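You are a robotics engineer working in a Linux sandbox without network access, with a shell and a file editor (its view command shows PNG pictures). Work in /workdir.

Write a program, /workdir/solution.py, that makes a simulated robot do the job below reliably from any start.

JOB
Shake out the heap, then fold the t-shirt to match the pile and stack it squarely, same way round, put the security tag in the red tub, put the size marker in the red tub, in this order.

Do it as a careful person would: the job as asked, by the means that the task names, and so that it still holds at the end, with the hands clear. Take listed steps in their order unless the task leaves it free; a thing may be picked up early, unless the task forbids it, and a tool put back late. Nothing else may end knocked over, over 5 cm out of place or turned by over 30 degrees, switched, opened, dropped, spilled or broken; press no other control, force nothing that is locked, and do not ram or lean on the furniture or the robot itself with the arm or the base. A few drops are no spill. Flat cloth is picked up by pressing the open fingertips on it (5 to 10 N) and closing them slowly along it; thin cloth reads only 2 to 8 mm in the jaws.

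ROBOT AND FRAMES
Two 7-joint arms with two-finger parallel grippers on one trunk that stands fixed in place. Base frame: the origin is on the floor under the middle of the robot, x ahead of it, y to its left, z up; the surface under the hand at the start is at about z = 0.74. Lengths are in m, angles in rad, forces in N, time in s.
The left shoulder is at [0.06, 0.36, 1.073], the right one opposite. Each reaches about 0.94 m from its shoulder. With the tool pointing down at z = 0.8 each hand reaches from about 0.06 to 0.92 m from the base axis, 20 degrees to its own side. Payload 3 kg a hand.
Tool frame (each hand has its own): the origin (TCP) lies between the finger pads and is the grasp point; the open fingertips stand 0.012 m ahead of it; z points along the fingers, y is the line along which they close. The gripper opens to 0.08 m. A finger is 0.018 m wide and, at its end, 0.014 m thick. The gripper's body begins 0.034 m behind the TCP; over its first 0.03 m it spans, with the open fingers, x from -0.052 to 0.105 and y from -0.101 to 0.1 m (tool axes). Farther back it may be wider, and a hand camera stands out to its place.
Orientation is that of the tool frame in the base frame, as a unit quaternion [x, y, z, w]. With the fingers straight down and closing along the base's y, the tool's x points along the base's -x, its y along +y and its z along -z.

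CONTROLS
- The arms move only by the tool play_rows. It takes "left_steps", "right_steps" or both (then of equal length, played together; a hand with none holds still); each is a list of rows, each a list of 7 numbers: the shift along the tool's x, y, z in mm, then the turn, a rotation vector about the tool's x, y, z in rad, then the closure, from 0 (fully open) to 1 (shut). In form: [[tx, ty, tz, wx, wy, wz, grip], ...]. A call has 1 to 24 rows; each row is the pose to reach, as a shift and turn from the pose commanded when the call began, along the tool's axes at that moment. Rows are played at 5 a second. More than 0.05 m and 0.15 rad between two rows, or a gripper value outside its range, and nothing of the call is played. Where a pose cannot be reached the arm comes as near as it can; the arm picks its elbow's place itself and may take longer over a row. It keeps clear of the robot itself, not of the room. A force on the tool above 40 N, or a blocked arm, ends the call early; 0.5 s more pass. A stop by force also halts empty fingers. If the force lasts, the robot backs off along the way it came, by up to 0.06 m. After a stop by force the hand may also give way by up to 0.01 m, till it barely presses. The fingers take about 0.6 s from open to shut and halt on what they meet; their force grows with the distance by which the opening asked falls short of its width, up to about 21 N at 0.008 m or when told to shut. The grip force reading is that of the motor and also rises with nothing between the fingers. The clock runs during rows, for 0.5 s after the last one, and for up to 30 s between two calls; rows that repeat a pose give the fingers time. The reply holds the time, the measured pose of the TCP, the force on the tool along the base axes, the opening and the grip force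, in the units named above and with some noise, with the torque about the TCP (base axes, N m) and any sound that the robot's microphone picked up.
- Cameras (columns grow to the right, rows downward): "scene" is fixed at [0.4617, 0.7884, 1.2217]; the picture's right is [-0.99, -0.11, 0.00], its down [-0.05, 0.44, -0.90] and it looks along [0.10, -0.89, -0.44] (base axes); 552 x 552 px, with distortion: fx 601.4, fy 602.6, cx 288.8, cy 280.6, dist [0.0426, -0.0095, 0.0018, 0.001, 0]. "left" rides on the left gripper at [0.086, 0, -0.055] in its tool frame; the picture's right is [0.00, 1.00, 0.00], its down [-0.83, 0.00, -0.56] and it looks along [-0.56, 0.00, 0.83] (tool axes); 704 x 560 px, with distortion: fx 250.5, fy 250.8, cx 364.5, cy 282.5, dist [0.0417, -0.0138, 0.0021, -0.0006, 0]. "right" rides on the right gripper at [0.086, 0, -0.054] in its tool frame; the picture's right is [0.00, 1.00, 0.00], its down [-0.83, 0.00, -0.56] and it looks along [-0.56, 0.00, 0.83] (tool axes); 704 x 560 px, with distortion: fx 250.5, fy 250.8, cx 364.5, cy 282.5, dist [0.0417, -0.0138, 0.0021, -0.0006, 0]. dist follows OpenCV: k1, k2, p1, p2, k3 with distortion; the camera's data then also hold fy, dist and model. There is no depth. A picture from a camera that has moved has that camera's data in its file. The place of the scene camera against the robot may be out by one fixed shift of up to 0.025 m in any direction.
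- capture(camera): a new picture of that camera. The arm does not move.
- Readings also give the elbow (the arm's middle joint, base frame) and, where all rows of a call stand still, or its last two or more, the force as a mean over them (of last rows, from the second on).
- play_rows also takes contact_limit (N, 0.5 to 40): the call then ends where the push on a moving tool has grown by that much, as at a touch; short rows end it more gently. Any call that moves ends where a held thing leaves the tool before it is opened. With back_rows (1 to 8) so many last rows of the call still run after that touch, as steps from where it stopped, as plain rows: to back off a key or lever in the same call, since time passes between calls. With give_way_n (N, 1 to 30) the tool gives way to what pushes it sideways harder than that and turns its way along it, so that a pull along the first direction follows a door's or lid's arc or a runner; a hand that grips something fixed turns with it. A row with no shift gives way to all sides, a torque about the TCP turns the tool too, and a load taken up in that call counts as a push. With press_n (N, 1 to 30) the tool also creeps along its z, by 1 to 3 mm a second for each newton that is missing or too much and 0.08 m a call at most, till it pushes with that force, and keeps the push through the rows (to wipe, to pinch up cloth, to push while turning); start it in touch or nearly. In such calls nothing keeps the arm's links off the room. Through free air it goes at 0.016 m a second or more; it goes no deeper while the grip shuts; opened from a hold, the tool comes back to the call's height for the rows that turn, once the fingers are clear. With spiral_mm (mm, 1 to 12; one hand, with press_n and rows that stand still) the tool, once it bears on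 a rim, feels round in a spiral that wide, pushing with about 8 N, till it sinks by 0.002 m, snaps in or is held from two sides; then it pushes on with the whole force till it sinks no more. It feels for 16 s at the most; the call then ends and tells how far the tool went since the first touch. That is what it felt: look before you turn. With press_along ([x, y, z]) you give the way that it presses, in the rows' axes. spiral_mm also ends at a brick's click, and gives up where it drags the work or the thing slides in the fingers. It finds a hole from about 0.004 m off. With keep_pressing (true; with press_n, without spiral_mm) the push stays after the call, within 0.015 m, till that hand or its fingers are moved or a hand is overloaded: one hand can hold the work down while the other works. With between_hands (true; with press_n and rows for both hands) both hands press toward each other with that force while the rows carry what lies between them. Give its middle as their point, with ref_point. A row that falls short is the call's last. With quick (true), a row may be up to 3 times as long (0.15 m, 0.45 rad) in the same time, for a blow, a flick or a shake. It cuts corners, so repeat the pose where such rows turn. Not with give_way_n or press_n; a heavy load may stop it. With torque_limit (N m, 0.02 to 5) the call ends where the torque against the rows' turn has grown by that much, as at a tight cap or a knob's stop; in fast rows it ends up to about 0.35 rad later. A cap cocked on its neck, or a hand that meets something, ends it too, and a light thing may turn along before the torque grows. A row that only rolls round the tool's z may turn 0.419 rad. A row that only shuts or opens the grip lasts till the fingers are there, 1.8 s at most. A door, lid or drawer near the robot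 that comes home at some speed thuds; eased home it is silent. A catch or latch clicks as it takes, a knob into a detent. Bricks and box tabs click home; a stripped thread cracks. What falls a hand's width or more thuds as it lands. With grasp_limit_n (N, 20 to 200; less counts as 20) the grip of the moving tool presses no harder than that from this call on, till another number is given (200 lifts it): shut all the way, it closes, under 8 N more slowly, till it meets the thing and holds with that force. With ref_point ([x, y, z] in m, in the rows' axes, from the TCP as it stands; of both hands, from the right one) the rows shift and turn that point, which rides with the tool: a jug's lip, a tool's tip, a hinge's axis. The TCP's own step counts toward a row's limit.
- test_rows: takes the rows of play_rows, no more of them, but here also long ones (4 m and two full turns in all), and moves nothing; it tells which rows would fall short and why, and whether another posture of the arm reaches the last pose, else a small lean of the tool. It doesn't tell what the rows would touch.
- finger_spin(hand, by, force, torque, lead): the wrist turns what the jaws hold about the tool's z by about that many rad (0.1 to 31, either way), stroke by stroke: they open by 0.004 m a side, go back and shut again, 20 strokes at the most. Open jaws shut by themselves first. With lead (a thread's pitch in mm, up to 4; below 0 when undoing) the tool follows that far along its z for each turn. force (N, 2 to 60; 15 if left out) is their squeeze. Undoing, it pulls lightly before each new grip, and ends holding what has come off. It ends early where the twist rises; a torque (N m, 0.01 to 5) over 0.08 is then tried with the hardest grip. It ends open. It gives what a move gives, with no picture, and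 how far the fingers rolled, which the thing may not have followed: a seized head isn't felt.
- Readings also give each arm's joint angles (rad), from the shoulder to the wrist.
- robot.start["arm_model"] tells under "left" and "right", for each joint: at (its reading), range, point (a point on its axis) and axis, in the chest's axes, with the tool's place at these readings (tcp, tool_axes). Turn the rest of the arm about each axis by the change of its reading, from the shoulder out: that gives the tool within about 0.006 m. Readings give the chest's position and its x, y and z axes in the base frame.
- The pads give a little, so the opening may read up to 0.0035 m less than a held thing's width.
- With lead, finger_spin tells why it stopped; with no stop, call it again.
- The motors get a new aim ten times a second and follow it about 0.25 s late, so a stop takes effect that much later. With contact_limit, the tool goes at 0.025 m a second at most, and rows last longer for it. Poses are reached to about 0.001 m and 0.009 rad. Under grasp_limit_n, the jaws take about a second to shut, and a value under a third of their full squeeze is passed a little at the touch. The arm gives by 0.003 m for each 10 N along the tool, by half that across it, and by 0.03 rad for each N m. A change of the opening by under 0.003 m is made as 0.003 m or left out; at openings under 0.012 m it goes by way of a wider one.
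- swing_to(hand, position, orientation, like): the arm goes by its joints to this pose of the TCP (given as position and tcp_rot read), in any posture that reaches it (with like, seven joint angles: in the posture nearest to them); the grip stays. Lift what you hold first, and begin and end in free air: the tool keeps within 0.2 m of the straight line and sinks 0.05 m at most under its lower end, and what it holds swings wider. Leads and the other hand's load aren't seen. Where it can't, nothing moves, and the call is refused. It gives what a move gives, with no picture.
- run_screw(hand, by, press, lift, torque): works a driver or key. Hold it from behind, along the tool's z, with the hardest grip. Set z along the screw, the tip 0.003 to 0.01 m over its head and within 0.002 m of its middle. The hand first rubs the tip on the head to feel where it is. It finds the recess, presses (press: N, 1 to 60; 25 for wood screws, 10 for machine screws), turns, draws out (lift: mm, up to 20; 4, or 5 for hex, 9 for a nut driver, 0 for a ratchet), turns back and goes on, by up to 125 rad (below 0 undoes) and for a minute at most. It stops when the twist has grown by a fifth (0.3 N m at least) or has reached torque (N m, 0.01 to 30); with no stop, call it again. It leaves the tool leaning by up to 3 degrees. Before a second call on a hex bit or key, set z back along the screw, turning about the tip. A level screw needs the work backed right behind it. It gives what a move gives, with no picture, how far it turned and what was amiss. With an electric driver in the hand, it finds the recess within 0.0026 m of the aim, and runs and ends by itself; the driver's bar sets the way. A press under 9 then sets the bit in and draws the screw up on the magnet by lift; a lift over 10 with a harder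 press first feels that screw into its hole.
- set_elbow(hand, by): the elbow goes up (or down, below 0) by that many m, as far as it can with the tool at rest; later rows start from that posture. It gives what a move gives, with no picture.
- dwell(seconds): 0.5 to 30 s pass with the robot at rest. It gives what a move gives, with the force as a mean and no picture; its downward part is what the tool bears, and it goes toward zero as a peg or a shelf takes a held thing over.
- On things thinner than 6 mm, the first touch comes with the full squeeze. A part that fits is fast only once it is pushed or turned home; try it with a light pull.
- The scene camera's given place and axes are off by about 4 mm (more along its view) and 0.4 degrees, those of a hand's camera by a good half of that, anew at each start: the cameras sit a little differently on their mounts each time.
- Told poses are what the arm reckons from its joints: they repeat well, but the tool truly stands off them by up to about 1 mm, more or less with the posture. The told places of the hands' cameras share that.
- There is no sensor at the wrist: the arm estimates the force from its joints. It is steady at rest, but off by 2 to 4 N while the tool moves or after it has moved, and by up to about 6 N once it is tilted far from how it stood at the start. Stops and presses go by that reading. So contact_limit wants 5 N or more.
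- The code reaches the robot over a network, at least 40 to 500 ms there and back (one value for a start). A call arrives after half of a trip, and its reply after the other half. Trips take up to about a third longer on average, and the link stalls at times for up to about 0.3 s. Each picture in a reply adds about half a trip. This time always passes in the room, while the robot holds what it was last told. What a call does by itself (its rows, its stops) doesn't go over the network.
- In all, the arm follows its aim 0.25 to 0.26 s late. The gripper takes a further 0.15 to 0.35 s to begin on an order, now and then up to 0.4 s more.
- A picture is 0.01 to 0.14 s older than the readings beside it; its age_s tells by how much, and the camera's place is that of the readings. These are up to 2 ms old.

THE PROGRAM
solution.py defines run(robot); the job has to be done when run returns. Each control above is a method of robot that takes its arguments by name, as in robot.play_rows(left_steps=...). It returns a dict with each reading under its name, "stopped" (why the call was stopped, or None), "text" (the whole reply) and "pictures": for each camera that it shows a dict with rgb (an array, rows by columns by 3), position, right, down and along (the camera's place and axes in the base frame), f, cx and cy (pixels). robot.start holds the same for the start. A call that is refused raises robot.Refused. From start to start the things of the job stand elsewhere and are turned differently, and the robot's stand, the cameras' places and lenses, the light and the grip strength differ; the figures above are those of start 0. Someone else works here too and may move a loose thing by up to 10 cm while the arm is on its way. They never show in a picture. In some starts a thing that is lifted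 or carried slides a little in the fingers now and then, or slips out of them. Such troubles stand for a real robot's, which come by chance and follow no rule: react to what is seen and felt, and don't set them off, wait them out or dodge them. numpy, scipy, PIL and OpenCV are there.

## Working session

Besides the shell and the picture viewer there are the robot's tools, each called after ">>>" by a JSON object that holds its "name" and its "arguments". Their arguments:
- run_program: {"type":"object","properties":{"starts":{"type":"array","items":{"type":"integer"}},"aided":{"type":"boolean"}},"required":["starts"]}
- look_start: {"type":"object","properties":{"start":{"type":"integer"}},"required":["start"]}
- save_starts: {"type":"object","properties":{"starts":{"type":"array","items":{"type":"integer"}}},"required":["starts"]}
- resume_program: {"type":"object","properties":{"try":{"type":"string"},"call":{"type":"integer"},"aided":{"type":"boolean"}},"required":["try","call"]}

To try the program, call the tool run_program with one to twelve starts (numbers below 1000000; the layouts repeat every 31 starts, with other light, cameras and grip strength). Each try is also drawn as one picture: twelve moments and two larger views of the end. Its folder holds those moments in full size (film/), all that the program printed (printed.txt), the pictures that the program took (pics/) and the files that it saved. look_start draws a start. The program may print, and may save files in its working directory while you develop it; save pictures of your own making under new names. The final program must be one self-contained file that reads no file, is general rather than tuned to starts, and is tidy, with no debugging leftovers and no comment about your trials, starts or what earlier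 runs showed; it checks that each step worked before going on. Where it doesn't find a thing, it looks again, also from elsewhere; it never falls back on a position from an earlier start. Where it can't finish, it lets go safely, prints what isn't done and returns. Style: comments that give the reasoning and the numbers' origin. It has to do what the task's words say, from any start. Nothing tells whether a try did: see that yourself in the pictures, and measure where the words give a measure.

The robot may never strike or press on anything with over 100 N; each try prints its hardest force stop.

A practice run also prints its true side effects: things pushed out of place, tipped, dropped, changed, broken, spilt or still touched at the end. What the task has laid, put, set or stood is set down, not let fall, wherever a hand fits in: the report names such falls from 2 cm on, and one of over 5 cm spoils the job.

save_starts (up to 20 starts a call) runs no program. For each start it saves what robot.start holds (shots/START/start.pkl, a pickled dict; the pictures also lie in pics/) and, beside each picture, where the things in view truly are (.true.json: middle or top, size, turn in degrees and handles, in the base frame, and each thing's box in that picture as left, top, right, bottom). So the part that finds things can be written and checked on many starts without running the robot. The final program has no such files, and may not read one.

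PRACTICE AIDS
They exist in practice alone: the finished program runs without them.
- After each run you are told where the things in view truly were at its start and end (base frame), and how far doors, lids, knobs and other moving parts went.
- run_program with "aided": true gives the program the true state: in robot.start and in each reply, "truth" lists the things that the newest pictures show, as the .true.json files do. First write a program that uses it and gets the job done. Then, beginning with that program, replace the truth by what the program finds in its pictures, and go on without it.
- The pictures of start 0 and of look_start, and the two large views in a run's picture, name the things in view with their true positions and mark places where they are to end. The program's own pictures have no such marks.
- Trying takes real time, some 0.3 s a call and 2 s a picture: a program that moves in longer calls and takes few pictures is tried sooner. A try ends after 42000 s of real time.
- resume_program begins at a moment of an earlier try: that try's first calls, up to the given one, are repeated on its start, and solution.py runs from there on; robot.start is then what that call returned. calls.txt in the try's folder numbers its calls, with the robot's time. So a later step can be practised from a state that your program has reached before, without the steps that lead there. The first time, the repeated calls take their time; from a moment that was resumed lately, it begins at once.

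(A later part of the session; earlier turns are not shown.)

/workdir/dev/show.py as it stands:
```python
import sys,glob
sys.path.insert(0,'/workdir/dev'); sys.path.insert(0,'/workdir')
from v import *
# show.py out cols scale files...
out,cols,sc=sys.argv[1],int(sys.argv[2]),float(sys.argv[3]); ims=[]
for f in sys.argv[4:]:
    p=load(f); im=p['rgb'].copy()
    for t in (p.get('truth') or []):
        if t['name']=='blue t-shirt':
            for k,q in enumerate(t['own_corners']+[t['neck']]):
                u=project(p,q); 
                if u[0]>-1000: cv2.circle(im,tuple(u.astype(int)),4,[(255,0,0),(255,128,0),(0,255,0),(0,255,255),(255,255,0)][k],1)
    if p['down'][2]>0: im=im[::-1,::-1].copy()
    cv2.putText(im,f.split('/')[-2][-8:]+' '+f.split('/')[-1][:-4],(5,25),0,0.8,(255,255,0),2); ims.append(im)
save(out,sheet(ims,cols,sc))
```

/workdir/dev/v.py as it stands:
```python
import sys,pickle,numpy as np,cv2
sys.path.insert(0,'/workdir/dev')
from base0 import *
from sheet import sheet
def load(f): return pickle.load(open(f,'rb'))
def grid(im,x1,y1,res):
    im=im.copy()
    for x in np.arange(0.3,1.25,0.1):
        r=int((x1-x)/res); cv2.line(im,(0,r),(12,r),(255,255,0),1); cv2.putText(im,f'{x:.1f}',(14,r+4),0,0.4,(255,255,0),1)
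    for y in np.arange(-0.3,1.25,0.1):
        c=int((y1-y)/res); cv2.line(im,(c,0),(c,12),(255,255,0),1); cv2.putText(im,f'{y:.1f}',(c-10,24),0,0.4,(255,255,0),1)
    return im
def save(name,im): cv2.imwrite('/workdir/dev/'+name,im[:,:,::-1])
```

>>> {"name": "run_program", "arguments": {"starts": [0,1,2,7,10,13,14,19], "aided": true}}

```text
start 0: the program crashed; ended at 55 s after 25 calls; force stops 1, the hardest at 272 N; side effects: none; picture: runs/005_start0/film.png
truly, at the start (base frame, m): blue t-shirt middle [0.651, 0.368, 0.77], its own corners (two of the hem, then the upper outer ends) [[0.722, 0.376, 0.742], [0.666, 0.369, 0.741], [0.615, 0.469, 0.741], [0.711, 0.292, 0.741]], the middle of its top edge [0.564, 0.394, 0.744], 20% lying open; security tag middle [0.487, -0.124, 0.749], turned 162.0 degrees; red tub top [0.598, -0.119, 0.743], turned -91.0 degrees; size marker middle [0.468, -0.172, 0.75], turned -82.0 degrees; lint sheet pack middle [0.615, -0.499, 0.807], turned -86.0 degrees; rim block pack middle [0.545, -0.499, 0.802], turned -85.0 degrees; display hook middle [0.735, -0.44, 0.807], turned -90.0 degrees; lint sheet pack middle [0.545, -0.582, 0.807], turned -85.0 degrees; display hook middle [0.735, -0.5, 0.807], turned -90.0 degrees; rim block pack middle [0.615, -0.582, 0.802], turned -94.0 degrees; display hook middle [0.735, -0.56, 0.807], turned -90.0 degrees; red tub middle [0.598, -0.119, 0.762], turned -91.0 degrees; folded blue t-shirt middle [0.577, 0.088, 0.771], turned -82.0 degrees; folded blue t-shirt middle [0.589, 0.098, 0.75], turned -84.0 degrees
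truly, at the end (base frame, m): blue t-shirt middle [0.771, 0.89, 0.762], its own corners (two of the hem, then the upper outer ends) [[0.786, 0.924, 0.742], [0.736, 0.892, 0.742], [0.704, 0.81, 0.741], [0.861, 0.864, 0.741]], the middle of its top edge [0.769, 0.841, 0.742], 23% lying open; security tag middle [0.487, -0.124, 0.749], turned 162.0 degrees; size marker middle [0.468, -0.172, 0.75], turned -82.0 degrees; folded blue t-shirt middle [0.577, 0.088, 0.771], turned -82.0 degrees; folded blue t-shirt middle [0.589, 0.098, 0.75], turned -84.0 degrees
.747]], 'top_z': 0.821, 'own_corners': [[0.568, 0.526, 0.747], [0.534, 0.566, 0.745], [0.437, 0.586, 0.743], [0.601, 0.473, 0.741]], 'lies_open': 0.21, 'neck': [0.514, 0.5, 0.743]}
[38.1s real 378] taken 3 L=0.718 | L [0.522 0.544 0.804] gap 0.0048 F [-1.2  0.6  2.1] | R [0.546 0.244 1.472] gap 0.0 F [ 1.   1.2 -0.9]
[46.1s real 454] spread | L [0.767 0.897 1.162] gap 0.0044 F [ 0.4  1.7 -0.3] | R [0.67  0.256 1.124] gap 0.0 F [ 1.2  1.4 -0.1]
   truth {'centre': [0.772, 0.891, 1.042], 'corners': [[0.699, 0.952, 0.961], [0.721, 0.809, 1.049], [0.828, 0.825, 0.994], [0.868, 0.916, 1.013]], 'top_z': 1.172, 'own_corners': [[0.795, 0.912, 0.896], [0.758, 0.89, 0.961], [0.735, 0.839, 0.97], [0.838, 0.867, 0.936]], 'lies_open': 0.14, 'neck': [0.771, 0.875, 1.006]}
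   truth {'centre': [0.77, 0.89, 1.042], 'corners': [[0.698, 0.951, 0.961], [0.717, 0.808, 1.051], [0.826, 0.824, 0.994], [0.864, 0.918, 1.011]], 'top_z': 1.171, 'own_corners': [[0.788, 0.909, 0.896], [0.755, 0.888, 0.961], [0.73, 0.835, 0.971], [0.835, 0.866, 0.935]], 'lies_open': 0.14, 'neck': [0.769, 0.873, 1.006]}
   truth {'centre': [0.771, 0.89, 0.762], 'corners': [[0.678, 0.803, 0.742], [0.802, 0.779, 0.746], [0.886, 0.924, 0.744], [0.711, 0.984, 0.743]], 'top_z': 0.815, 'own_corners': [[0.786, 0.924, 0.742], [0.736, 0.892, 0.742], [0.704, 0.81, 0.741], [0.861, 0.864, 0.741]], 'lies_open': 0.23, 'neck': [0.769, 0.841, 0.742]}
[51.2s real 501] laid | L [0.767 0.897 1.161] gap 0.0561 F [-1.3  1.9 -0.5] | R [0.672 0.258 1.107] gap 0.0 F [0.7 1.  0.7]
Traceback (most recent call last):
  File "solution.py", line 116, in run
    pinch(b,'left',C[k,:2]+0.02*u,yaw); b.look('left')
    ~~~~~^^^^^^^^^^^^^^^^^^^^^^^^^^^^^
  File "solution.py", line 93, in pinch
    b.play({h:[(p,R,g0)]*3+[(p,R,g0+(1-g0)*k/3) for k in (1,2,3)]},press_n=7); b.say('pinched')
    ~~~~~~^^^^^^^^^^^^^^^^^^^^^^^^^^^^^^^^^^^^^^^^^^^^^^^^^^^^^^^^^^^^^^^^^^^
  File "solution.py", line 30, in play
    s.last=s.r.play_rows(**args,**kw)
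           ~~~~~~~~~~~~~^^^^^^^^^^^^^
Refused: row 1 steps farther than a row can; nothing moved

start 1: the program ran to its end; ended at 104 s after 48 calls; force stops 0; side effects: none; picture: runs/005_start1/film.png
truly, at the start (base frame, m): blue t-shirt middle [0.668, 0.393, 0.77], its own corners (two of the hem, then the upper outer ends) [[0.598, 0.385, 0.742], [0.653, 0.391, 0.741], [0.705, 0.291, 0.741], [0.609, 0.468, 0.741]], the middle of its top edge [0.755, 0.366, 0.744], 20% lying open; security tag middle [0.482, -0.1, 0.749], turned -159.0 degrees; red tub top [0.653, -0.163, 0.743], turned -90.0 degrees; size marker middle [0.545, -0.14, 0.75], turned 71.0 degrees; folded blue t-shirt middle [0.571, 0.076, 0.771], turned -96.0 degrees; folded blue t-shirt middle [0.581, 0.074, 0.75], turned -98.0 degrees; rim block pack middle [0.545, -0.499, 0.802], turned -85.0 degrees; lint sheet pack middle [0.615, -0.499, 0.807], turned -86.0 degrees; red tub middle [0.653, -0.163, 0.762], turned -90.0 degrees; lint sheet pack middle [0.545, -0.582, 0.807], turned -85.0 degrees; display hook middle [0.735, -0.44, 0.807], turned -90.0 degrees; rim block pack middle [0.615, -0.582, 0.802], turned -94.0 degrees; display hook middle [0.735, -0.5, 0.807], turned -90.0 degrees
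truly, at the end (base frame, m): blue t-shirt middle [0.478, 0.619, 0.747], its own corners (two of the hem, then the upper outer ends) [[0.578, 0.396, 0.742], [0.694, 0.692, 0.742], [0.465, 0.842, 0.762], [0.463, 0.436, 0.748]], the middle of its top edge [0.469, 0.622, 0.75], 60% lying open; security tag middle [0.482, -0.1, 0.749], turned -159.0 degrees; red tub top [0.653, -0.163, 0.743], turned -90.0 degrees; size marker middle [0.545, -0.14, 0.75], turned 71.0 degrees; folded blue t-shirt middle [0.571, 0.076, 0.771], turned -96.0 degrees; folded blue t-shirt middle [0.581, 0.074, 0.75], turned -98.0 degrees; red tub middle [0.653, -0.163, 0.762], turned -90.0 degrees
.495, 0.81, 0.742]], 'top_z': 0.792, 'own_corners': [[0.687, 0.583, 0.764], [0.505, 0.809, 0.742], [0.717, 0.628, 0.753], [0.473, 0.335, 0.763]], 'lies_open': 0.51, 'neck': [0.639, 0.422, 0.742]}
[81.9s real 787] spread2 | L [0.749 0.664 1.217] gap 0.0067 F [-1.7 -0.6 -1.7] | R [0.681 0.271 1.22 ] gap 0.0022 F [0.1 0.4 0.1]
[82.9s real 795] pull | L [0.75  0.675 1.217] gap 0.007 F [-1.6 -2.2  0.2] | R [0.68  0.271 1.22 ] gap 0.0022 F [0.6 1.  0.9]
[83.8s real 805] pull | L [0.753 0.687 1.217] gap 0.007 F [-2.5 -2.9 -2.1] | R [0.68  0.271 1.22 ] gap 0.0022 F [-0.1  0.8 -0.1]
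[84.9s real 816] pull | L [0.755 0.699 1.216] gap 0.007 F [-2.2 -3.1 -0.5] | R [0.68  0.271 1.219] gap 0.0022 F [0.7 2.3 0.1]
[85.8s real 825] pull | L [0.757 0.71  1.217] gap 0.0073 F [-2.6 -3.1 -0.4] | R [0.68  0.271 1.219] gap 0.0022 F [0.3 2.9 0.1]
[86.8s real 834] pull | L [0.759 0.722 1.217] gap 0.0073 F [-3.  -4.1 -0.4] | R [0.68  0.271 1.219] gap 0.0022 F [ 0.4  4.  -0.2]
[87.7s real 843] pull | L [0.761 0.732 1.216] gap 0.0076 F [-3.8 -4.7  0.2] | R [0.68  0.272 1.219] gap 0.0022 F [-0.1  5.1 -0.6]
   truth {'centre': [0.728, 0.526, 1.127], 'corners': [[0.682, 0.275, 1.219], [0.7, 0.282, 1.207], [0.793, 0.722, 1.244], [0.752, 0.723, 1.213]], 'top_z': 1.252, 'own_corners': [[0.692, 0.372, 0.93], [0.767, 0.679, 0.921], [0.775, 0.721, 1.233], [0.688, 0.283, 1.206]], 'lies_open': 0.15, 'neck': [0.742, 0.507, 1.138]}
   truth {'centre': [0.727, 0.526, 1.127], 'corners': [[0.682, 0.275, 1.219], [0.7, 0.282, 1.207], [0.793, 0.722, 1.244], [0.752, 0.723, 1.213]], 'top_z': 1.252, 'own_corners': [[0.691, 0.373, 0.93], [0.767, 0.679, 0.921], [0.775, 0.721, 1.233], [0.688, 0.283, 1.206]], 'lies_open': 0.15, 'neck': [0.742, 0.506, 1.138]}
   truth {'centre': [0.727, 0.525, 1.128], 'corners': [[0.681, 0.273, 1.219], [0.699, 0.281, 1.208], [0.793, 0.722, 1.243], [0.752, 0.723, 1.212]], 'top_z': 1.251, 'own_corners': [[0.692, 0.371, 0.931], [0.767, 0.676, 0.921], [0.775, 0.722, 1.232], [0.687, 0.281, 1.206]], 'lies_open': 0.15, 'neck': [0.742, 0.506, 1.138]}
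   truth {'centre': [0.478, 0.619, 0.747], 'corners': [[0.393, 0.472, 0.744], [0.578, 0.396, 0.742], [0.694, 0.692, 0.742], [0.465, 0.856, 0.756]], 'top_z': 0.781, 'own_corners': [[0.578, 0.396, 0.742], [0.694, 0.692, 0.742], [0.465, 0.842, 0.762], [0.463, 0.436, 0.748]], 'lies_open': 0.6, 'neck': [0.469, 0.622, 0.75]}
[103.6s real 963] end | L [0.659 0.582 1.152] gap 0.056 F [-2.   3.2  0.6] | R [0.45 0.   1.05] gap 0.056 F [1.9 1.  0. ]

start 2: the program crashed; ended at 75 s after 45 calls; force stops 1, the hardest at 53 N; side effects: tee is still touched; picture: runs/005_start2/film.png
truly, at the start (base frame, m): blue t-shirt middle [0.651, 0.317, 0.77], its own corners (two of the hem, then the upper outer ends) [[0.722, 0.325, 0.742], [0.667, 0.319, 0.741], [0.615, 0.419, 0.741], [0.711, 0.242, 0.741]], the middle of its top edge [0.564, 0.344, 0.744], 20% lying open; security tag middle [0.466, -0.219, 0.751], turned -52.0 degrees; red tub top [0.627, -0.203, 0.743], turned -103.0 degrees; size marker middle [0.475, -0.136, 0.75], turned -128.0 degrees; folded blue t-shirt middle [0.576, 0.022, 0.771], turned -88.0 degrees; folded blue t-shirt middle [0.586, 0.027, 0.75], turned -90.0 degrees; rim block pack middle [0.545, -0.549, 0.802], turned -85.0 degrees; lint sheet pack middle [0.615, -0.549, 0.807], turned -86.0 degrees; red tub middle [0.627, -0.203, 0.762], turned -103.0 degrees; lint sheet pack middle [0.545, -0.632, 0.807], turned -86.0 degrees; display hook middle [0.735, -0.49, 0.807], turned -90.0 degrees; rim block pack middle [0.615, -0.632, 0.802], turned -94.0 degrees; display hook middle [0.735, -0.55, 0.807], turned -90.0 degrees; clothes basket middle [0.87, -0.071, 0.765], turned -86.0 degrees
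truly, at the end (base frame, m): blue t-shirt middle [0.63, 0.361, 0.803], its own corners (two of the hem, then the upper outer ends) [[0.575, 0.238, 0.743], [0.624, 0.284, 0.76], [0.493, 0.333, 0.884], [0.736, 0.348, 0.775]], the middle of its top edge [0.677, 0.423, 0.841], 22% lying open; security tag middle [0.466, -0.219, 0.751], turned -52.0 degrees; red tub top [0.627, -0.203, 0.743], turned -103.0 degrees; size marker middle [0.475, -0.136, 0.75], turned -128.0 degrees; folded blue t-shirt middle [0.576, 0.022, 0.771], turned -88.0 degrees; folded blue t-shirt middle [0.586, 0.027, 0.75], turned -90.0 degrees
 gap 0.0059 F [-1.  -1.3 -1.3] | R [0.489 0.328 0.899] gap 0.0029 F [ 1.   1.1 -0.3]
[69.3s real 738] pull | L [0.679 0.333 0.883] gap 0.0059 F [-2.  -0.3 -0.5] | R [0.489 0.328 0.899] gap 0.0029 F [ 1.2  1.5 -0.8]
[70.0s real 745] pull | L [0.681 0.345 0.883] gap 0.0059 F [-1.7  0.9 -0.7] | R [0.489 0.328 0.899] gap 0.0029 F [ 1.5  0.9 -1.5]
[70.8s real 753] pull | L [0.683 0.357 0.883] gap 0.0059 F [-1.3  0.5 -0.3] | R [0.489 0.328 0.899] gap 0.0029 F [ 1.3  1.3 -1.4]
[71.5s real 760] pull | L [0.685 0.369 0.883] gap 0.0059 F [-1.2 -0.2  0.7] | R [0.489 0.328 0.899] gap 0.0029 F [ 0.8  1.3 -1.2]
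[72.3s real 767] pull | L [0.687 0.381 0.882] gap 0.0059 F [-0.4 -1.1 -0.4] | R [0.489 0.328 0.899] gap 0.0029 F [ 0.8  1.3 -1.3]
[73.1s real 774] pull | L [0.689 0.393 0.883] gap 0.0059 F [-0.8 -0.4  0.7] | R [0.489 0.328 0.899] gap 0.0029 F [ 0.2  1.6 -1.4]
[73.8s real 781] pull | L [0.69  0.405 0.883] gap 0.0059 F [-0.6 -0.6  0.9] | R [0.489 0.328 0.899] gap 0.0029 F [ 0.1  1.7 -1.1]
   truth {'centre': [0.63, 0.361, 0.803], 'corners': [[0.486, 0.363, 0.841], [0.587, 0.236, 0.742], [0.745, 0.354, 0.776], [0.661, 0.449, 0.816]], 'top_z': 0.91, 'own_corners': [[0.575, 0.238, 0.743], [0.624, 0.284, 0.76], [0.493, 0.333, 0.884], [0.738, 0.351, 0.775]], 'lies_open': 0.22, 'neck': [0.677, 0.424, 0.842]}
   truth {'centre': [0.63, 0.36, 0.803], 'corners': [[0.487, 0.362, 0.841], [0.587, 0.236, 0.742], [0.741, 0.348, 0.776], [0.661, 0.448, 0.815]], 'top_z': 0.91, 'own_corners': [[0.575, 0.238, 0.743], [0.624, 0.284, 0.76], [0.493, 0.333, 0.884], [0.734, 0.345, 0.775]], 'lies_open': 0.22, 'neck': [0.677, 0.423, 0.841]}
Traceback (most recent call last):
  File "solution.py", line 129, in run
    b.play({'left':[(pl+[0,0,z],Rl,1) for z in dz],'right':[(pr+[0,0,z],Rr,1) for z in dz]},quick=True)
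    ~~~~~~^^^^^^^^^^^^^^^^^^^^^^^^^^^^^^^^^^^^^^^^^^^^^^^^^^^^^^^^^^^^^^^^^^^^^^^^^^^^^^^^^^^^^^^^^^^^^
  File "solution.py", line 30, in play
    s.last=s.r.play_rows(**args,**kw)
           ~~~~~~~~~~~~~^^^^^^^^^^^^^
Refused: row 1 steps farther than a row can; nothing moved

start 7: the program ran to its end; ended at 121 s after 57 calls; force stops 1, the hardest at 114 N; side effects: none; picture: runs/005_start7/film.png
truly, at the start (base frame, m): blue t-shirt middle [0.651, 0.318, 0.77], its own corners (two of the hem, then the upper outer ends) [[0.722, 0.326, 0.742], [0.666, 0.319, 0.741], [0.615, 0.419, 0.741], [0.711, 0.242, 0.741]], the middle of its top edge [0.564, 0.344, 0.744], 20% lying open; security tag middle [0.465, -0.202, 0.749], turned -98.0 degrees; red tub top [0.581, -0.146, 0.743], turned -92.0 degrees; size marker middle [0.5, -0.256, 0.75], turned -177.0 degrees; folded blue t-shirt middle [0.571, 0.037, 0.771], turned -82.0 degrees; folded blue t-shirt middle [0.583, 0.047, 0.75], turned -85.0 degrees; red tub middle [0.581, -0.146, 0.762], turned -92.0 degrees; rim block pack middle [0.545, -0.549, 0.802], turned -85.0 degrees; lint sheet pack middle [0.615, -0.549, 0.807], turned -86.0 degrees; display hook middle [0.735, -0.49, 0.807], turned -90.0 degrees; lint sheet pack middle [0.545, -0.632, 0.807], turned -85.0 degrees; display hook middle [0.735, -0.55, 0.807], turned -90.0 degrees; rim block pack middle [0.615, -0.632, 0.802], turned -94.0 degrees; display hook middle [0.735, -0.61, 0.807], turned -90.0 degrees
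truly, at the end (base frame, m): blue t-shirt middle [0.559, 0.85, 0.758], its own corners (two of the hem, then the upper outer ends) [[0.526, 0.91, 0.747], [0.565, 0.944, 0.746], [0.724, 0.782, 0.745], [0.651, 0.89, 0.744]], the middle of its top edge [0.665, 0.796, 0.757], 28% lying open; security tag middle [0.465, -0.202, 0.749], turned -98.0 degrees; red tub top [0.581, -0.146, 0.743], turned -92.0 degrees; size marker middle [0.5, -0.256, 0.75], turned -177.0 degrees; folded blue t-shirt middle [0.571, 0.037, 0.771], turned -82.0 degrees; folded blue t-shirt middle [0.583, 0.047, 0.75], turned -85.0 degrees; red tub middle [0.581, -0.146, 0.762], turned -92.0 degrees
gap 0.003 F [0.3 0.2 0. ] | R [0.679 0.27  1.22 ] gap 0.0 F [ 0.  -0.7 -3.9]
[93.7s real 640] pull | L [0.762 0.746 1.218] gap 0.003 F [ 1.2  1.3 -1.4] | R [0.679 0.27  1.22 ] gap 0.0 F [ 0.2 -0.4 -4.1]
[95.5s real 653] pull | L [0.763 0.758 1.22 ] gap 0.003 F [ 1.4  1.5 -2.3] | R [0.679 0.27  1.22 ] gap 0.0 F [ 0.7  0.4 -3. ]
[97.2s real 665] pull | L [0.765 0.771 1.218] gap 0.003 F [-0.9  0.5  0.2] | R [0.679 0.271 1.22 ] gap 0.0 F [ 1.3  0.3 -2.7]
[98.3s real 674] pull | L [0.767 0.782 1.218] gap 0.003 F [-0.4  1.9 -0.8] | R [0.679 0.271 1.22 ] gap 0.0 F [ 1.7 -0.1 -2.5]
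[99.4s real 682] pull | L [0.77  0.794 1.218] gap 0.003 F [1.4 0.4 0. ] | R [0.679 0.271 1.22 ] gap 0.0 F [ 0.8 -0.2 -3.9]
[100.6s real 692] pull | L [0.772 0.806 1.219] gap 0.003 F [ 1.   0.8 -0.2] | R [0.68  0.271 1.22 ] gap 0.0 F [ 0.5 -0.4 -3.6]
[101.7s real 702] pull | L [0.774 0.818 1.218] gap 0.003 F [ 0.9  0.6 -0.6] | R [0.679 0.271 1.22 ] gap 0.0 F [ 0.2 -0.3 -3.4]
[102.8s real 712] pull | L [0.775 0.829 1.218] gap 0.003 F [0.9 0.7 1. ] | R [0.679 0.271 1.22 ] gap 0.0 F [ 0.3 -1.  -3.2]
   truth {'centre': [0.793, 0.811, 1.071], 'corners': [[0.774, 0.901, 1.058], [0.728, 0.746, 1.004], [0.875, 0.762, 1.008], [0.82, 0.896, 1.035]], 'top_z': 1.222, 'own_corners': [[0.788, 0.864, 1.13], [0.78, 0.901, 1.036], [0.764, 0.786, 0.867], [0.816, 0.893, 1.03]], 'lies_open': 0.12, 'neck': [0.809, 0.773, 0.962]}
   truth {'centre': [0.793, 0.816, 1.071], 'corners': [[0.772, 0.904, 1.06], [0.729, 0.753, 1.002], [0.876, 0.763, 1.008], [0.822, 0.898, 1.036]], 'top_z': 1.222, 'own_corners': [[0.788, 0.865, 1.131], [0.779, 0.905, 1.038], [0.762, 0.802, 0.866], [0.818, 0.895, 1.031]], 'lies_open': 0.12, 'neck': [0.812, 0.783, 0.961]}
   truth {'centre': [0.792, 0.813, 1.07], 'corners': [[0.771, 0.902, 1.058], [0.728, 0.75, 1.002], [0.874, 0.76, 1.007], [0.822, 0.896, 1.034]], 'top_z': 1.221, 'own_corners': [[0.788, 0.865, 1.13], [0.777, 0.903, 1.036], [0.763, 0.793, 0.864], [0.818, 0.892, 1.028]], 'lies_open': 0.12, 'neck': [0.812, 0.78, 0.96]}
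   truth {'centre': [0.559, 0.85, 0.758], 'corners': [[0.428, 0.842, 0.757], [0.719, 0.77, 0.751], [0.716, 0.867, 0.747], [0.428, 0.953, 0.75]], 'top_z': 0.793, 'own_corners': [[0.526, 0.91, 0.747], [0.565, 0.944, 0.746], [0.724, 0.782, 0.745], [0.651, 0.89, 0.744]], 'lies_open': 0.28, 'neck': [0.665, 0.796, 0.757]}
[120.2s real 844] end | L [0.662 0.582 1.151] gap 0.0558 F [ 0.8 -1.4 -0.6] | R [ 4.50e-01 -1.00e-03  1.05e+00] gap 0.0561 F [ 0.3  0.  -2.7]

start 10: the program crashed; ended at 42 s after 25 calls; force stops 1, the hardest at 158 N; side effects: none; picture: runs/005_start10/film.png
truly, at the start (base frame, m): blue t-shirt middle [0.651, 0.368, 0.77], its own corners (two of the hem, then the upper outer ends) [[0.722, 0.376, 0.742], [0.666, 0.369, 0.741], [0.615, 0.469, 0.741], [0.711, 0.292, 0.741]], the middle of its top edge [0.564, 0.394, 0.744], 20% lying open; security tag middle [0.521, -0.098, 0.749], turned -72.0 degrees; red tub top [0.642, -0.144, 0.743], turned -90.0 degrees; size marker middle [0.463, -0.094, 0.75], turned -151.0 degrees; folded blue t-shirt middle [0.557, 0.06, 0.771], turned -89.0 degrees; folded blue t-shirt middle [0.567, 0.064, 0.75], turned -92.0 degrees; red tub middle [0.642, -0.144, 0.762], turned -90.0 degrees; rim block pack middle [0.545, -0.499, 0.802], turned -85.0 degrees; lint sheet pack middle [0.615, -0.499, 0.807], turned -86.0 degrees
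truly, at the end (base frame, m): blue t-shirt middle [0.776, 0.899, 0.765], its own corners (two of the hem, then the upper outer ends) [[0.773, 0.922, 0.741], [0.778, 0.9, 0.744], [0.644, 0.914, 0.741], [0.864, 0.917, 0.741]], the middle of its top edge [0.721, 0.853, 0.746], 20% lying open; security tag middle [0.521, -0.098, 0.749], turned -72.0 degrees; red tub top [0.642, -0.144, 0.743], turned -90.0 degrees; size marker middle [0.463, -0.094, 0.75], turned -151.0 degrees; folded blue t-shirt middle [0.557, 0.06, 0.771], turned -89.0 degrees; folded blue t-shirt middle [0.567, 0.064, 0.75], turned -92.0 degrees
 0.61, 0.744]], 'top_z': 0.818, 'own_corners': [[0.599, 0.536, 0.741], [0.57, 0.529, 0.744], [0.428, 0.601, 0.741], [0.599, 0.465, 0.741]], 'lies_open': 0.21, 'neck': [0.505, 0.517, 0.743]}
[29.4s real 295] taken 0 L=0.716 | L [0.519 0.596 0.803] gap 0.0034 F [0.7 0.5 1.3] | R [0.547 0.245 1.469] gap 0.0 F [-1.  -0.3  0.2]
[36.7s real 365] spread | L [0.763 0.894 1.167] gap 0.0034 F [ 2.1 -1.5 -0.1] | R [0.666 0.249 1.125] gap 0.0 F [-1.7 -0.5 -1.1]
   truth {'centre': [0.784, 0.894, 1.015], 'corners': [[0.698, 0.859, 0.966], [0.814, 0.819, 0.898], [0.838, 0.967, 0.979], [0.738, 0.962, 1.006]], 'top_z': 1.175, 'own_corners': [[0.788, 0.916, 0.93], [0.789, 0.884, 0.999], [0.708, 0.865, 0.96], [0.853, 0.903, 0.844]], 'lies_open': 0.13, 'neck': [0.746, 0.859, 0.921]}
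   truth {'centre': [0.785, 0.894, 1.015], 'corners': [[0.699, 0.856, 0.967], [0.819, 0.821, 0.899], [0.835, 0.969, 0.979], [0.737, 0.96, 1.006]], 'top_z': 1.175, 'own_corners': [[0.79, 0.918, 0.93], [0.79, 0.885, 1.0], [0.709, 0.862, 0.96], [0.85, 0.907, 0.844]], 'lies_open': 0.13, 'neck': [0.747, 0.857, 0.922]}
   truth {'centre': [0.776, 0.899, 0.765], 'corners': [[0.652, 0.865, 0.743], [0.829, 0.832, 0.751], [0.854, 0.973, 0.742], [0.721, 0.982, 0.742]], 'top_z': 0.839, 'own_corners': [[0.773, 0.922, 0.741], [0.778, 0.9, 0.744], [0.644, 0.914, 0.741], [0.864, 0.917, 0.741]], 'lies_open': 0.2, 'neck': [0.721, 0.853, 0.746]}
[40.2s real 391] laid | L [0.763 0.895 1.165] gap 0.0559 F [1.1 0.5 0.3] | R [0.668 0.252 1.11 ] gap 0.0 F [-1.3  0.  -1. ]
Traceback (most recent call last):
  File "solution.py", line 116, in run
    pinch(b,'left',C[k,:2]+0.02*u,yaw); b.look('left')
    ~~~~~^^^^^^^^^^^^^^^^^^^^^^^^^^^^^
  File "solution.py", line 93, in pinch
    b.play({h:[(p,R,g0)]*3+[(p,R,g0+(1-g0)*k/3) for k in (1,2,3)]},press_n=7); b.say('pinched')
    ~~~~~~^^^^^^^^^^^^^^^^^^^^^^^^^^^^^^^^^^^^^^^^^^^^^^^^^^^^^^^^^^^^^^^^^^^
  File "solution.py", line 30, in play
    s.last=s.r.play_rows(**args,**kw)
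           ~~~~~~~~~~~~~^^^^^^^^^^^^^
Refused: row 1 steps farther than a row can; nothing moved

start 13: the program crashed; ended at 55 s after 24 calls; force stops 1, the hardest at 49 N; side effects: tee is still touched; picture: runs/005_start13/film.png
truly, at the start (base frame, m): blue t-shirt middle [0.669, 0.293, 0.77], its own corners (two of the hem, then the upper outer ends) [[0.598, 0.285, 0.742], [0.653, 0.291, 0.741], [0.705, 0.191, 0.741], [0.609, 0.368, 0.741]], the middle of its top edge [0.755, 0.266, 0.744], 20% lying open; security tag middle [0.596, -0.206, 0.749], turned -172.0 degrees; red tub top [0.626, -0.321, 0.743], turned 93.0 degrees; size marker middle [0.482, -0.253, 0.75], turned -22.0 degrees; folded blue t-shirt middle [0.583, -0.065, 0.771], turned -84.0 degrees; folded blue t-shirt middle [0.594, -0.057, 0.75], turned -87.0 degrees; rim block pack middle [0.545, -0.599, 0.802], turned -85.0 degrees; red tub middle [0.626, -0.321, 0.762], turned 93.0 degrees; lint sheet pack middle [0.615, -0.599, 0.807], turned -86.0 degrees; lint sheet pack middle [0.545, -0.682, 0.807], turned -85.0 degrees; rim block pack middle [0.615, -0.682, 0.802], turned -94.0 degrees; display hook middle [0.735, -0.54, 0.807], turned -90.0 degrees
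truly, at the end (base frame, m): blue t-shirt middle [0.673, 0.258, 0.939], its own corners (two of the hem, then the upper outer ends) [[0.748, 0.282, 0.906], [0.709, 0.325, 0.779], [0.609, 0.267, 0.766], [0.697, 0.235, 1.098]], the middle of its top edge [0.622, 0.193, 0.908], 14% lying open; security tag middle [0.596, -0.206, 0.749], turned -172.0 degrees; red tub top [0.626, -0.321, 0.743], turned 93.0 degrees; size marker middle [0.482, -0.253, 0.75], turned -22.0 degrees
 1.056], [0.509, 0.206, 1.053], [0.628, 0.193, 1.212], [0.605, 0.308, 1.064]], 'top_z': 1.488, 'own_corners': [[0.611, 0.298, 1.17], [0.564, 0.311, 1.005], [0.569, 0.238, 1.025], [0.546, 0.246, 1.452]], 'lies_open': 0.11, 'neck': [0.601, 0.206, 1.259]}
[36.1s real 379] taken 1 L=0.451 | L [0.558 0.357 1.02 ] gap 0.0 F [-0.7  2.2  1. ] | R [0.545 0.244 1.471] gap 0.0025 F [-0.8  2.3  0. ]
[43.9s real 441] swapped | L [0.549 0.241 1.5  ] gap 0.0 F [-2.3  0.6  0.3] | R [ 0.374 -0.005  1.1  ] gap 0.0797 F [1.6 0.8 0.1]
   truth {'centre': [0.5, 0.006, 0.796], 'corners': [[0.427, 0.066, 0.749], [0.506, -0.088, 0.82], [0.609, -0.053, 0.792], [0.522, 0.124, 0.742]], 'top_z': 0.87, 'own_corners': [[0.563, 0.031, 0.767], [0.524, 0.088, 0.742], [0.521, -0.017, 0.783], [0.499, -0.007, 0.866]], 'lies_open': 0.18, 'neck': [0.583, -0.056, 0.798]}
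  stopped: stopped in row 10 (right hand): the force on the tool passed its limit at 49 N (the readings are from after the stop); the commanded pose is now the measured one
   truth {'centre': [0.509, 0.014, 0.785], 'corners': [[0.427, 0.07, 0.749], [0.52, -0.082, 0.785], [0.619, -0.048, 0.795], [0.521, 0.13, 0.742]], 'top_z': 0.836, 'own_corners': [[0.579, 0.031, 0.747], [0.525, 0.095, 0.741], [0.527, -0.01, 0.782], [0.512, 0.0, 0.817]], 'lies_open': 0.19, 'neck': [0.591, -0.052, 0.795]}
[49.5s real 521] taken 1 L=0.746 | L [0.548 0.241 1.5  ] gap 0.0 F [-0.7  0.6 -0.7] | R [0.458 0.016 0.811] gap 0.0034 F [0.1 1.8 1.7]
Traceback (most recent call last):
  File "solution.py", line 107, in run
    b.path({'right':[([0.6,0.15,1.15],None),(pr,tool(0.85,0.9))],'left':[([0.6,0.45,1.35],tool(-0.6,0.8)),(pl,tool(0.1,0.9))]}); b.say('spread')
    ~~~~~~^^^^^^^^^^^^^^^^^^^^^^^^^^^^^^^^^^^^^^^^^^^^^^^^^^^^^^^^^^^^^^^^^^^^^^^^^^^^^^^^^^^^^^^^^^^^^^^^^^^^^^^^^^^^^^^^^^^^^
  File "solution.py", line 48, in path
    return s.play(out,**kw)
           ~~~~~~^^^^^^^^^^
  File "solution.py", line 30, in play
    s.last=s.r.play_rows(**args,**kw)
           ~~~~~~~~~~~~~^^^^^^^^^^^^^
Refused: row 1 steps farther than a row can; nothing moved

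start 14: the program crashed; ended at 73 s after 36 calls; force stops 0; side effects: tee is still touched; picture: runs/005_start14/film.png
truly, at the start (base frame, m): blue t-shirt middle [0.669, 0.293, 0.77], its own corners (two of the hem, then the upper outer ends) [[0.598, 0.285, 0.742], [0.653, 0.291, 0.741], [0.705, 0.191, 0.741], [0.609, 0.368, 0.741]], the middle of its top edge [0.755, 0.266, 0.744], 20% lying open; security tag middle [0.482, -0.199, 0.749], turned 93.0 degrees; red tub top [0.655, -0.247, 0.743], turned -81.0 degrees; size marker middle [0.552, -0.274, 0.75], turned 7.0 degrees; rim block pack middle [0.545, -0.599, 0.802], turned -85.0 degrees; lint sheet pack middle [0.615, -0.599, 0.807], turned -86.0 degrees; folded blue t-shirt middle [0.582, -0.05, 0.771], turned -85.0 degrees; folded blue t-shirt middle [0.594, -0.042, 0.75], turned -87.0 degrees; red tub middle [0.655, -0.247, 0.762], turned -81.0 degrees; display hook middle [0.735, -0.54, 0.807], turned -90.0 degrees; lint sheet pack middle [0.545, -0.682, 0.807], turned -85.0 degrees; rim block pack middle [0.615, -0.682, 0.802], turned -94.0 degrees; display hook middle [0.735, -0.6, 0.807], turned -90.0 degrees; display hook middle [0.735, -0.66, 0.807], turned -90.0 degrees; clothes basket middle [0.885, -0.124, 0.765], turned -83.0 degrees
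truly, at the end (base frame, m): blue t-shirt middle [0.612, 0.28, 0.838], its own corners (two of the hem, then the upper outer ends) [[0.68, 0.248, 0.76], [0.612, 0.179, 0.742], [0.649, 0.229, 0.951], [0.528, 0.312, 0.923]], the middle of its top edge [0.675, 0.292, 0.799], 16% lying open; security tag middle [0.482, -0.199, 0.749], turned 93.0 degrees; red tub top [0.655, -0.247, 0.743], turned -81.0 degrees; size marker middle [0.552, -0.274, 0.75], turned 7.0 degrees; folded blue t-shirt middle [0.582, -0.05, 0.771], turned -85.0 degrees; folded blue t-shirt middle [0.594, -0.042, 0.75], turned -87.0 degrees
67, 0.741], [0.47, 0.332, 0.759]], 'lies_open': 0.26, 'neck': [0.704, 0.315, 0.78]}
[64.5s real 718] spread2 | L [0.649 0.189 0.97 ] gap 0.0063 F [-0.3  2.2  1. ] | R [0.53  0.309 0.944] gap 0.0024 F [-1.9  1.6  0.4]
[65.5s real 731] pull | L [0.65 0.2  0.97] gap 0.0063 F [-0.1 -1.3  2.4] | R [0.53  0.309 0.944] gap 0.0024 F [-1.9  1.7  0.6]
[66.5s real 742] pull | L [0.653 0.212 0.97 ] gap 0.0063 F [ 0.3 -0.2  1.3] | R [0.53  0.309 0.944] gap 0.0024 F [-2.   1.7  0.6]
[67.7s real 754] pull | L [0.655 0.225 0.969] gap 0.0063 F [-0.9  1.1  1.7] | R [0.53  0.309 0.944] gap 0.0024 F [-1.7  1.4  0.5]
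[68.6s real 765] pull | L [0.656 0.236 0.97 ] gap 0.0063 F [ 0.2 -1.4 -0.4] | R [0.53  0.309 0.944] gap 0.0024 F [-1.9  1.3  0.5]
[69.6s real 776] pull | L [0.659 0.247 0.97 ] gap 0.0063 F [ 1.6 -2.8  3.2] | R [0.528 0.311 0.943] gap 0.0024 F [-2.8  5.  -1.4]
[70.6s real 787] pull | L [0.661 0.256 0.971] gap 0.0063 F [ 2.6 -8.5  3.2] | R [0.527 0.313 0.943] gap 0.0024 F [-3.7 11.5 -1.1]
   truth {'centre': [0.612, 0.28, 0.838], 'corners': [[0.514, 0.339, 0.915], [0.586, 0.159, 0.779], [0.687, 0.226, 0.931], [0.638, 0.344, 0.765]], 'top_z': 0.978, 'own_corners': [[0.68, 0.248, 0.76], [0.612, 0.179, 0.742], [0.649, 0.229, 0.951], [0.528, 0.311, 0.923]], 'lies_open': 0.16, 'neck': [0.675, 0.291, 0.799]}
   truth {'centre': [0.612, 0.28, 0.838], 'corners': [[0.514, 0.339, 0.915], [0.586, 0.159, 0.779], [0.688, 0.226, 0.932], [0.638, 0.344, 0.765]], 'top_z': 0.978, 'own_corners': [[0.68, 0.248, 0.76], [0.612, 0.179, 0.742], [0.649, 0.229, 0.951], [0.528, 0.312, 0.923]], 'lies_open': 0.16, 'neck': [0.676, 0.292, 0.799]}
Traceback (most recent call last):
  File "solution.py", line 129, in run
    b.play({'left':[(pl+[0,0,z],Rl,1) for z in dz],'right':[(pr+[0,0,z],Rr,1) for z in dz]},quick=True)
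    ~~~~~~^^^^^^^^^^^^^^^^^^^^^^^^^^^^^^^^^^^^^^^^^^^^^^^^^^^^^^^^^^^^^^^^^^^^^^^^^^^^^^^^^^^^^^^^^^^^^
  File "solution.py", line 30, in play
    s.last=s.r.play_rows(**args,**kw)
           ~~~~~~~~~~~~~^^^^^^^^^^^^^
Refused: row 1 steps farther than a row can; nothing moved

start 19: the program crashed; ended at 59 s after 24 calls; force stops 0; side effects: none; picture: runs/005_start19/film.png
truly, at the start (base frame, m): blue t-shirt middle [0.668, 0.393, 0.77], its own corners (two of the hem, then the upper outer ends) [[0.598, 0.385, 0.742], [0.653, 0.391, 0.741], [0.705, 0.291, 0.741], [0.609, 0.468, 0.741]], the middle of its top edge [0.755, 0.366, 0.744], 20% lying open; security tag middle [0.46, -0.074, 0.749], turned -141.0 degrees; red tub top [0.595, -0.131, 0.743], turned -83.0 degrees; size marker middle [0.49, -0.17, 0.75], turned -12.0 degrees; folded blue t-shirt middle [0.582, 0.079, 0.771], turned -90.0 degrees; rim block pack middle [0.545, -0.499, 0.802], turned -85.0 degrees; folded blue t-shirt middle [0.592, 0.083, 0.75], turned -92.0 degrees; lint sheet pack middle [0.615, -0.499, 0.807], turned -86.0 degrees; lint sheet pack middle [0.545, -0.582, 0.807], turned -85.0 degrees; rim block pack middle [0.615, -0.582, 0.802], turned -94.0 degrees; display hook middle [0.735, -0.44, 0.807], turned -90.0 degrees; display hook middle [0.735, -0.5, 0.807], turned -90.0 degrees; red tub middle [0.595, -0.131, 0.762], turned -83.0 degrees; clothes basket middle [0.871, 0.003, 0.765], turned -86.0 degrees; display hook middle [0.735, -0.56, 0.807], turned -90.0 degrees
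truly, at the end (base frame, m): blue t-shirt middle [0.503, -0.01, 0.788], its own corners (two of the hem, then the upper outer ends) [[0.562, 0.126, 0.787], [0.426, 0.064, 0.741], [0.511, -0.015, 0.768], [0.543, -0.037, 0.832]], the middle of its top edge [0.594, -0.022, 0.747], 20% lying open; security tag middle [0.46, -0.074, 0.749], turned -141.0 degrees; red tub top [0.595, -0.131, 0.743], turned -83.0 degrees; size marker middle [0.49, -0.17, 0.75], turned -12.0 degrees; folded blue t-shirt middle [0.582, 0.079, 0.771], turned -90.0 degrees; folded blue t-shirt middle [0.592, 0.083, 0.75], turned -92.0 degrees
9, 0.228, 1.025], [0.549, 0.244, 1.452]], 'lies_open': 0.11, 'neck': [0.623, 0.219, 1.257]}
   truth {'centre': [0.554, 0.265, 1.228], 'corners': [[0.473, 0.267, 1.043], [0.652, 0.214, 1.213], [0.652, 0.214, 1.213], [0.551, 0.342, 1.06]], 'top_z': 1.488, 'own_corners': [[0.606, 0.312, 1.168], [0.51, 0.318, 1.001], [0.572, 0.241, 1.024], [0.549, 0.244, 1.452]], 'lies_open': 0.11, 'neck': [0.621, 0.217, 1.258]}
[39.3s real 465] taken 1 L=0.458 | L [0.511 0.301 1.012] gap 0.0 F [-3.8  1.2  1.8] | R [0.548 0.242 1.47 ] gap 0.0028 F [-0.6  3.3 -1.9]
[47.2s real 534] swapped | L [0.548 0.24  1.5  ] gap 0.0 F [-0.5  1.1  1.9] | R [ 0.375 -0.005  1.1  ] gap 0.08 F [ 0.6  3.8 -0.4]
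   truth {'centre': [0.503, -0.01, 0.788], 'corners': [[0.399, 0.064, 0.736], [0.499, -0.103, 0.785], [0.601, -0.056, 0.757], [0.573, 0.121, 0.787]], 'top_z': 0.849, 'own_corners': [[0.562, 0.126, 0.787], [0.426, 0.064, 0.741], [0.511, -0.015, 0.768], [0.543, -0.037, 0.832]], 'lies_open': 0.2, 'neck': [0.594, -0.022, 0.747]}
   truth {'centre': [0.503, -0.01, 0.788], 'corners': [[0.399, 0.064, 0.736], [0.499, -0.103, 0.785], [0.601, -0.056, 0.757], [0.573, 0.121, 0.787]], 'top_z': 0.849, 'own_corners': [[0.562, 0.126, 0.787], [0.426, 0.064, 0.741], [0.511, -0.015, 0.768], [0.543, -0.037, 0.832]], 'lies_open': 0.2, 'neck': [0.594, -0.022, 0.747]}
[52.2s real 542] taken 1 L=0.747 | L [0.548 0.24  1.5  ] gap 0.0 F [-2.2  0.4  1.6] | R [ 0.371 -0.01   0.88 ] gap 0.0 F [-1.6  2.  -0.9]
Traceback (most recent call last):
  File "solution.py", line 107, in run
    b.path({'right':[([0.6,0.15,1.15],None),(pr,tool(0.85,0.9))],'left':[([0.6,0.45,1.35],tool(-0.6,0.8)),(pl,tool(0.1,0.9))]}); b.say('spread')
    ~~~~~~^^^^^^^^^^^^^^^^^^^^^^^^^^^^^^^^^^^^^^^^^^^^^^^^^^^^^^^^^^^^^^^^^^^^^^^^^^^^^^^^^^^^^^^^^^^^^^^^^^^^^^^^^^^^^^^^^^^^^
  File "solution.py", line 48, in path
    return s.play(out,**kw)
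           ~~~~~~^^^^^^^^^^
  File "solution.py", line 30, in play
    s.last=s.r.play_rows(**args,**kw)
           ~~~~~~~~~~~~~^^^^^^^^^^^^^
Refused: row 1 steps farther than a row can; nothing moved
```

```bash
cd /workdir; for s in 0 10 7 2; do echo == $s; grep -v truth runs/005_start$s/printed.txt | grep -v pull | cut -c1-170 | head -9; done; python3 dev/show.py a.png 4 0.62 runs/005_start1/p*.pkl; ls runs/005_start1/*.pkl | wc -l
```

```text
== 0
[7.3s real 52] shut | L [0.651 0.368 0.815] gap 0.0041 F [-0.3 -1.  -1.1] | R [ 0.358 -0.028  1.2  ] gap 0.0799 F [ 0.3  2.1 -0.2]
[11.3s real 109] lifted | L [0.55  0.242 1.35 ] gap 0.0041 F [ 0.2  0.4 -0.7] | R [ 0.358 -0.028  1.2  ] gap 0.0799 F [ 0.6  0.7 -0.1]
[15.5s real 164] shaken | L [0.549 0.243 1.35 ] gap 0.0041 F [-1.1  0.7 -0.6] | R [ 0.358 -0.028  1.2  ] gap 0.0799 F [-0.3  1.2  0. ]
[22.3s real 245] taken 2 L=0.283 | L [0.55  0.242 1.35 ] gap 0.0041 F [-1.   0.7 -0.7] | R [0.515 0.303 1.068] gap 0.0 F [-1.1  2.6 -1.6]
[30.5s real 322] swapped | L [0.388 0.491 1.1  ] gap 0.0799 F [0.  1.1 1.5] | R [0.546 0.244 1.471] gap 0.0 F [ 1.3  1.7 -1. ]
  stopped: stopped in row 10 (left hand): the force on the tool passed its limit at 272 N (the readings are from after the stop); the commanded pose is now the measured o
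[38.1s real 378] taken 3 L=0.718 | L [0.522 0.544 0.804] gap 0.0048 F [-1.2  0.6  2.1] | R [0.546 0.244 1.472] gap 0.0 F [ 1.   1.2 -0.9]
[46.1s real 454] spread | L [0.767 0.897 1.162] gap 0.0044 F [ 0.4  1.7 -0.3] | R [0.67  0.256 1.124] gap 0.0 F [ 1.2  1.4 -0.1]
[51.2s real 501] laid | L [0.767 0.897 1.161] gap 0.0561 F [-1.3  1.9 -0.5] | R [0.672 0.258 1.107] gap 0.0 F [0.7 1.  0.7]
== 10
[5.6s real 31] shut | L [0.651 0.368 0.815] gap 0.0038 F [ 0.3 -1.3  2. ] | R [ 0.358 -0.029  1.2  ] gap 0.0802 F [-3.  -0.4 -0.4]
[9.1s real 78] lifted | L [0.551 0.24  1.35 ] gap 0.0038 F [ 0.4 -1.1  0. ] | R [ 0.358 -0.028  1.2  ] gap 0.0802 F [-1.1  0.7  0.4]
[12.9s real 128] shaken | L [0.551 0.24  1.35 ] gap 0.0038 F [ 1.5 -0.4 -0.3] | R [ 0.358 -0.029  1.2  ] gap 0.0802 F [-1.8  0.5  0.1]
[17.4s real 191] taken 2 L=0.281 | L [0.551 0.24  1.35 ] gap 0.0038 F [ 1.2 -0.4 -0.1] | R [0.52  0.303 1.071] gap 0.0 F [-2.7  0.9 -1.5]
[25.0s real 266] swapped | L [0.388 0.491 1.1  ] gap 0.0798 F [0.2 0.1 1.5] | R [0.547 0.244 1.469] gap 0.0 F [-0.1  0.4  0.7]
  stopped: stopped in row 11 (left hand): the force on the tool passed its limit at 158 N (the readings are from after the stop); the commanded pose is now the measured o
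[29.4s real 295] taken 0 L=0.716 | L [0.519 0.596 0.803] gap 0.0034 F [0.7 0.5 1.3] | R [0.547 0.245 1.469] gap 0.0 F [-1.  -0.3  0.2]
[36.7s real 365] spread | L [0.763 0.894 1.167] gap 0.0034 F [ 2.1 -1.5 -0.1] | R [0.666 0.249 1.125] gap 0.0 F [-1.7 -0.5 -1.1]
[40.2s real 391] laid | L [0.763 0.895 1.165] gap 0.0559 F [1.1 0.5 0.3] | R [0.668 0.252 1.11 ] gap 0.0 F [-1.3  0.  -1. ]
== 7
[9.8s real 90] shut | L [0.652 0.318 0.816] gap 0.0056 F [-1.2 -0.1  0.5] | R [ 0.358 -0.029  1.2  ] gap 0.0799 F [ 0.1  0.6 -3.2]
[13.5s real 139] lifted | L [0.548 0.237 1.348] gap 0.0053 F [ 1.4 -0.7 -0.8] | R [ 0.358 -0.029  1.2  ] gap 0.0799 F [ 1.2  0.  -3.4]
[17.5s real 186] shaken | L [0.548 0.238 1.349] gap 0.0036 F [ 0.6 -0.2 -0.5] | R [ 0.358 -0.029  1.2  ] gap 0.0799 F [ 0.5  0.9 -3.5]
[23.9s real 267] taken 2 L=0.274 | L [0.548 0.238 1.349] gap 0.0036 F [ 1.5 -0.2 -0.9] | R [0.561 0.305 1.074] gap 0.0 F [ 0.1  0.  -3.9]
[32.0s real 338] swapped | L [0.387 0.493 1.1  ] gap 0.0799 F [2.4 0.8 0.6] | R [0.55  0.245 1.467] gap 0.0 F [ 0.2  1.2 -3. ]
  stopped: stopped in row 12 (left hand): the force on the tool passed its limit at 114 N (the readings are from after the stop); the commanded pose is now the measured o
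[38.2s real 346] taken 2 L=0.714 | L [0.515 0.668 0.804] gap 0.0 F [ 3.1  0.  -0.5] | R [0.55  0.245 1.467] gap 0.0 F [ 0.7  0.9 -3.3]
[47.8s real 356] swapped | L [0.55  0.243 1.502] gap 0.0 F [ 1.2 -0.4  0.6] | R [ 0.376 -0.005  1.1  ] gap 0.0799 F [ 0.3  0.  -2. ]
[55.4s real 366] taken 2 L=0.748 | L [0.55  0.243 1.502] gap 0.0 F [ 1.6 -0.9 -0.5] | R [0.5   0.428 0.822] gap 0.0 F [ 0.4 -0.4 -3.1]
== 2
[6.5s real 41] shut | L [0.65  0.318 0.815] gap 0.004 F [-1.4  1.  -0.6] | R [ 0.358 -0.028  1.2  ] gap 0.0801 F [ 0.6  2.5 -1. ]
[10.1s real 94] lifted | L [0.551 0.236 1.349] gap 0.004 F [-0.6 -0.4 -2.5] | R [ 0.358 -0.028  1.2  ] gap 0.0801 F [ 1.2  2.5 -1.2]
[13.8s real 138] shaken | L [0.551 0.236 1.349] gap 0.004 F [ 0.1  0.2 -1.5] | R [ 0.358 -0.028  1.2  ] gap 0.0801 F [ 1.1  2.4 -0.6]
[23.7s real 257] taken 2 L=0.284 | L [0.551 0.236 1.349] gap 0.004 F [-0.1  0.2 -1.2] | R [0.495 0.264 1.064] gap 0.0029 F [0.3 2.8 0.3]
[31.5s real 347] swapped | L [0.388 0.496 1.1  ] gap 0.0799 F [ 0.4 -0.4 -1.5] | R [0.546 0.241 1.472] gap 0.0029 F [-0.1  3.6 -1.2]
[35.9s real 382] taken 0 L=0.480 | L [0.526 0.267 0.991] gap 0.0018 F [ 1.4  0.  -3.9] | R [0.546 0.241 1.472] gap 0.0029 F [ 1.5  2.4 -1. ]
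  stopped: stopped in row 9 (left hand): the held thing left the tool; the commanded pose is now the measured one
[38.5s real 404] spread | L [0.581 0.404 1.26 ] gap 0.0 F [ 0.3 -1.8 -2.4] | R [0.586 0.172 1.231] gap 0.0029 F [ 0.6  1.9 -0.6]
[50.5s real 526] laid | L [0.661 0.581 1.15 ] gap 0.0565 F [-2.   2.3 -1.6] | R [0.47 0.33 0.78] gap 0.0029 F [ 0.8  1.2 -0.3]
14
```

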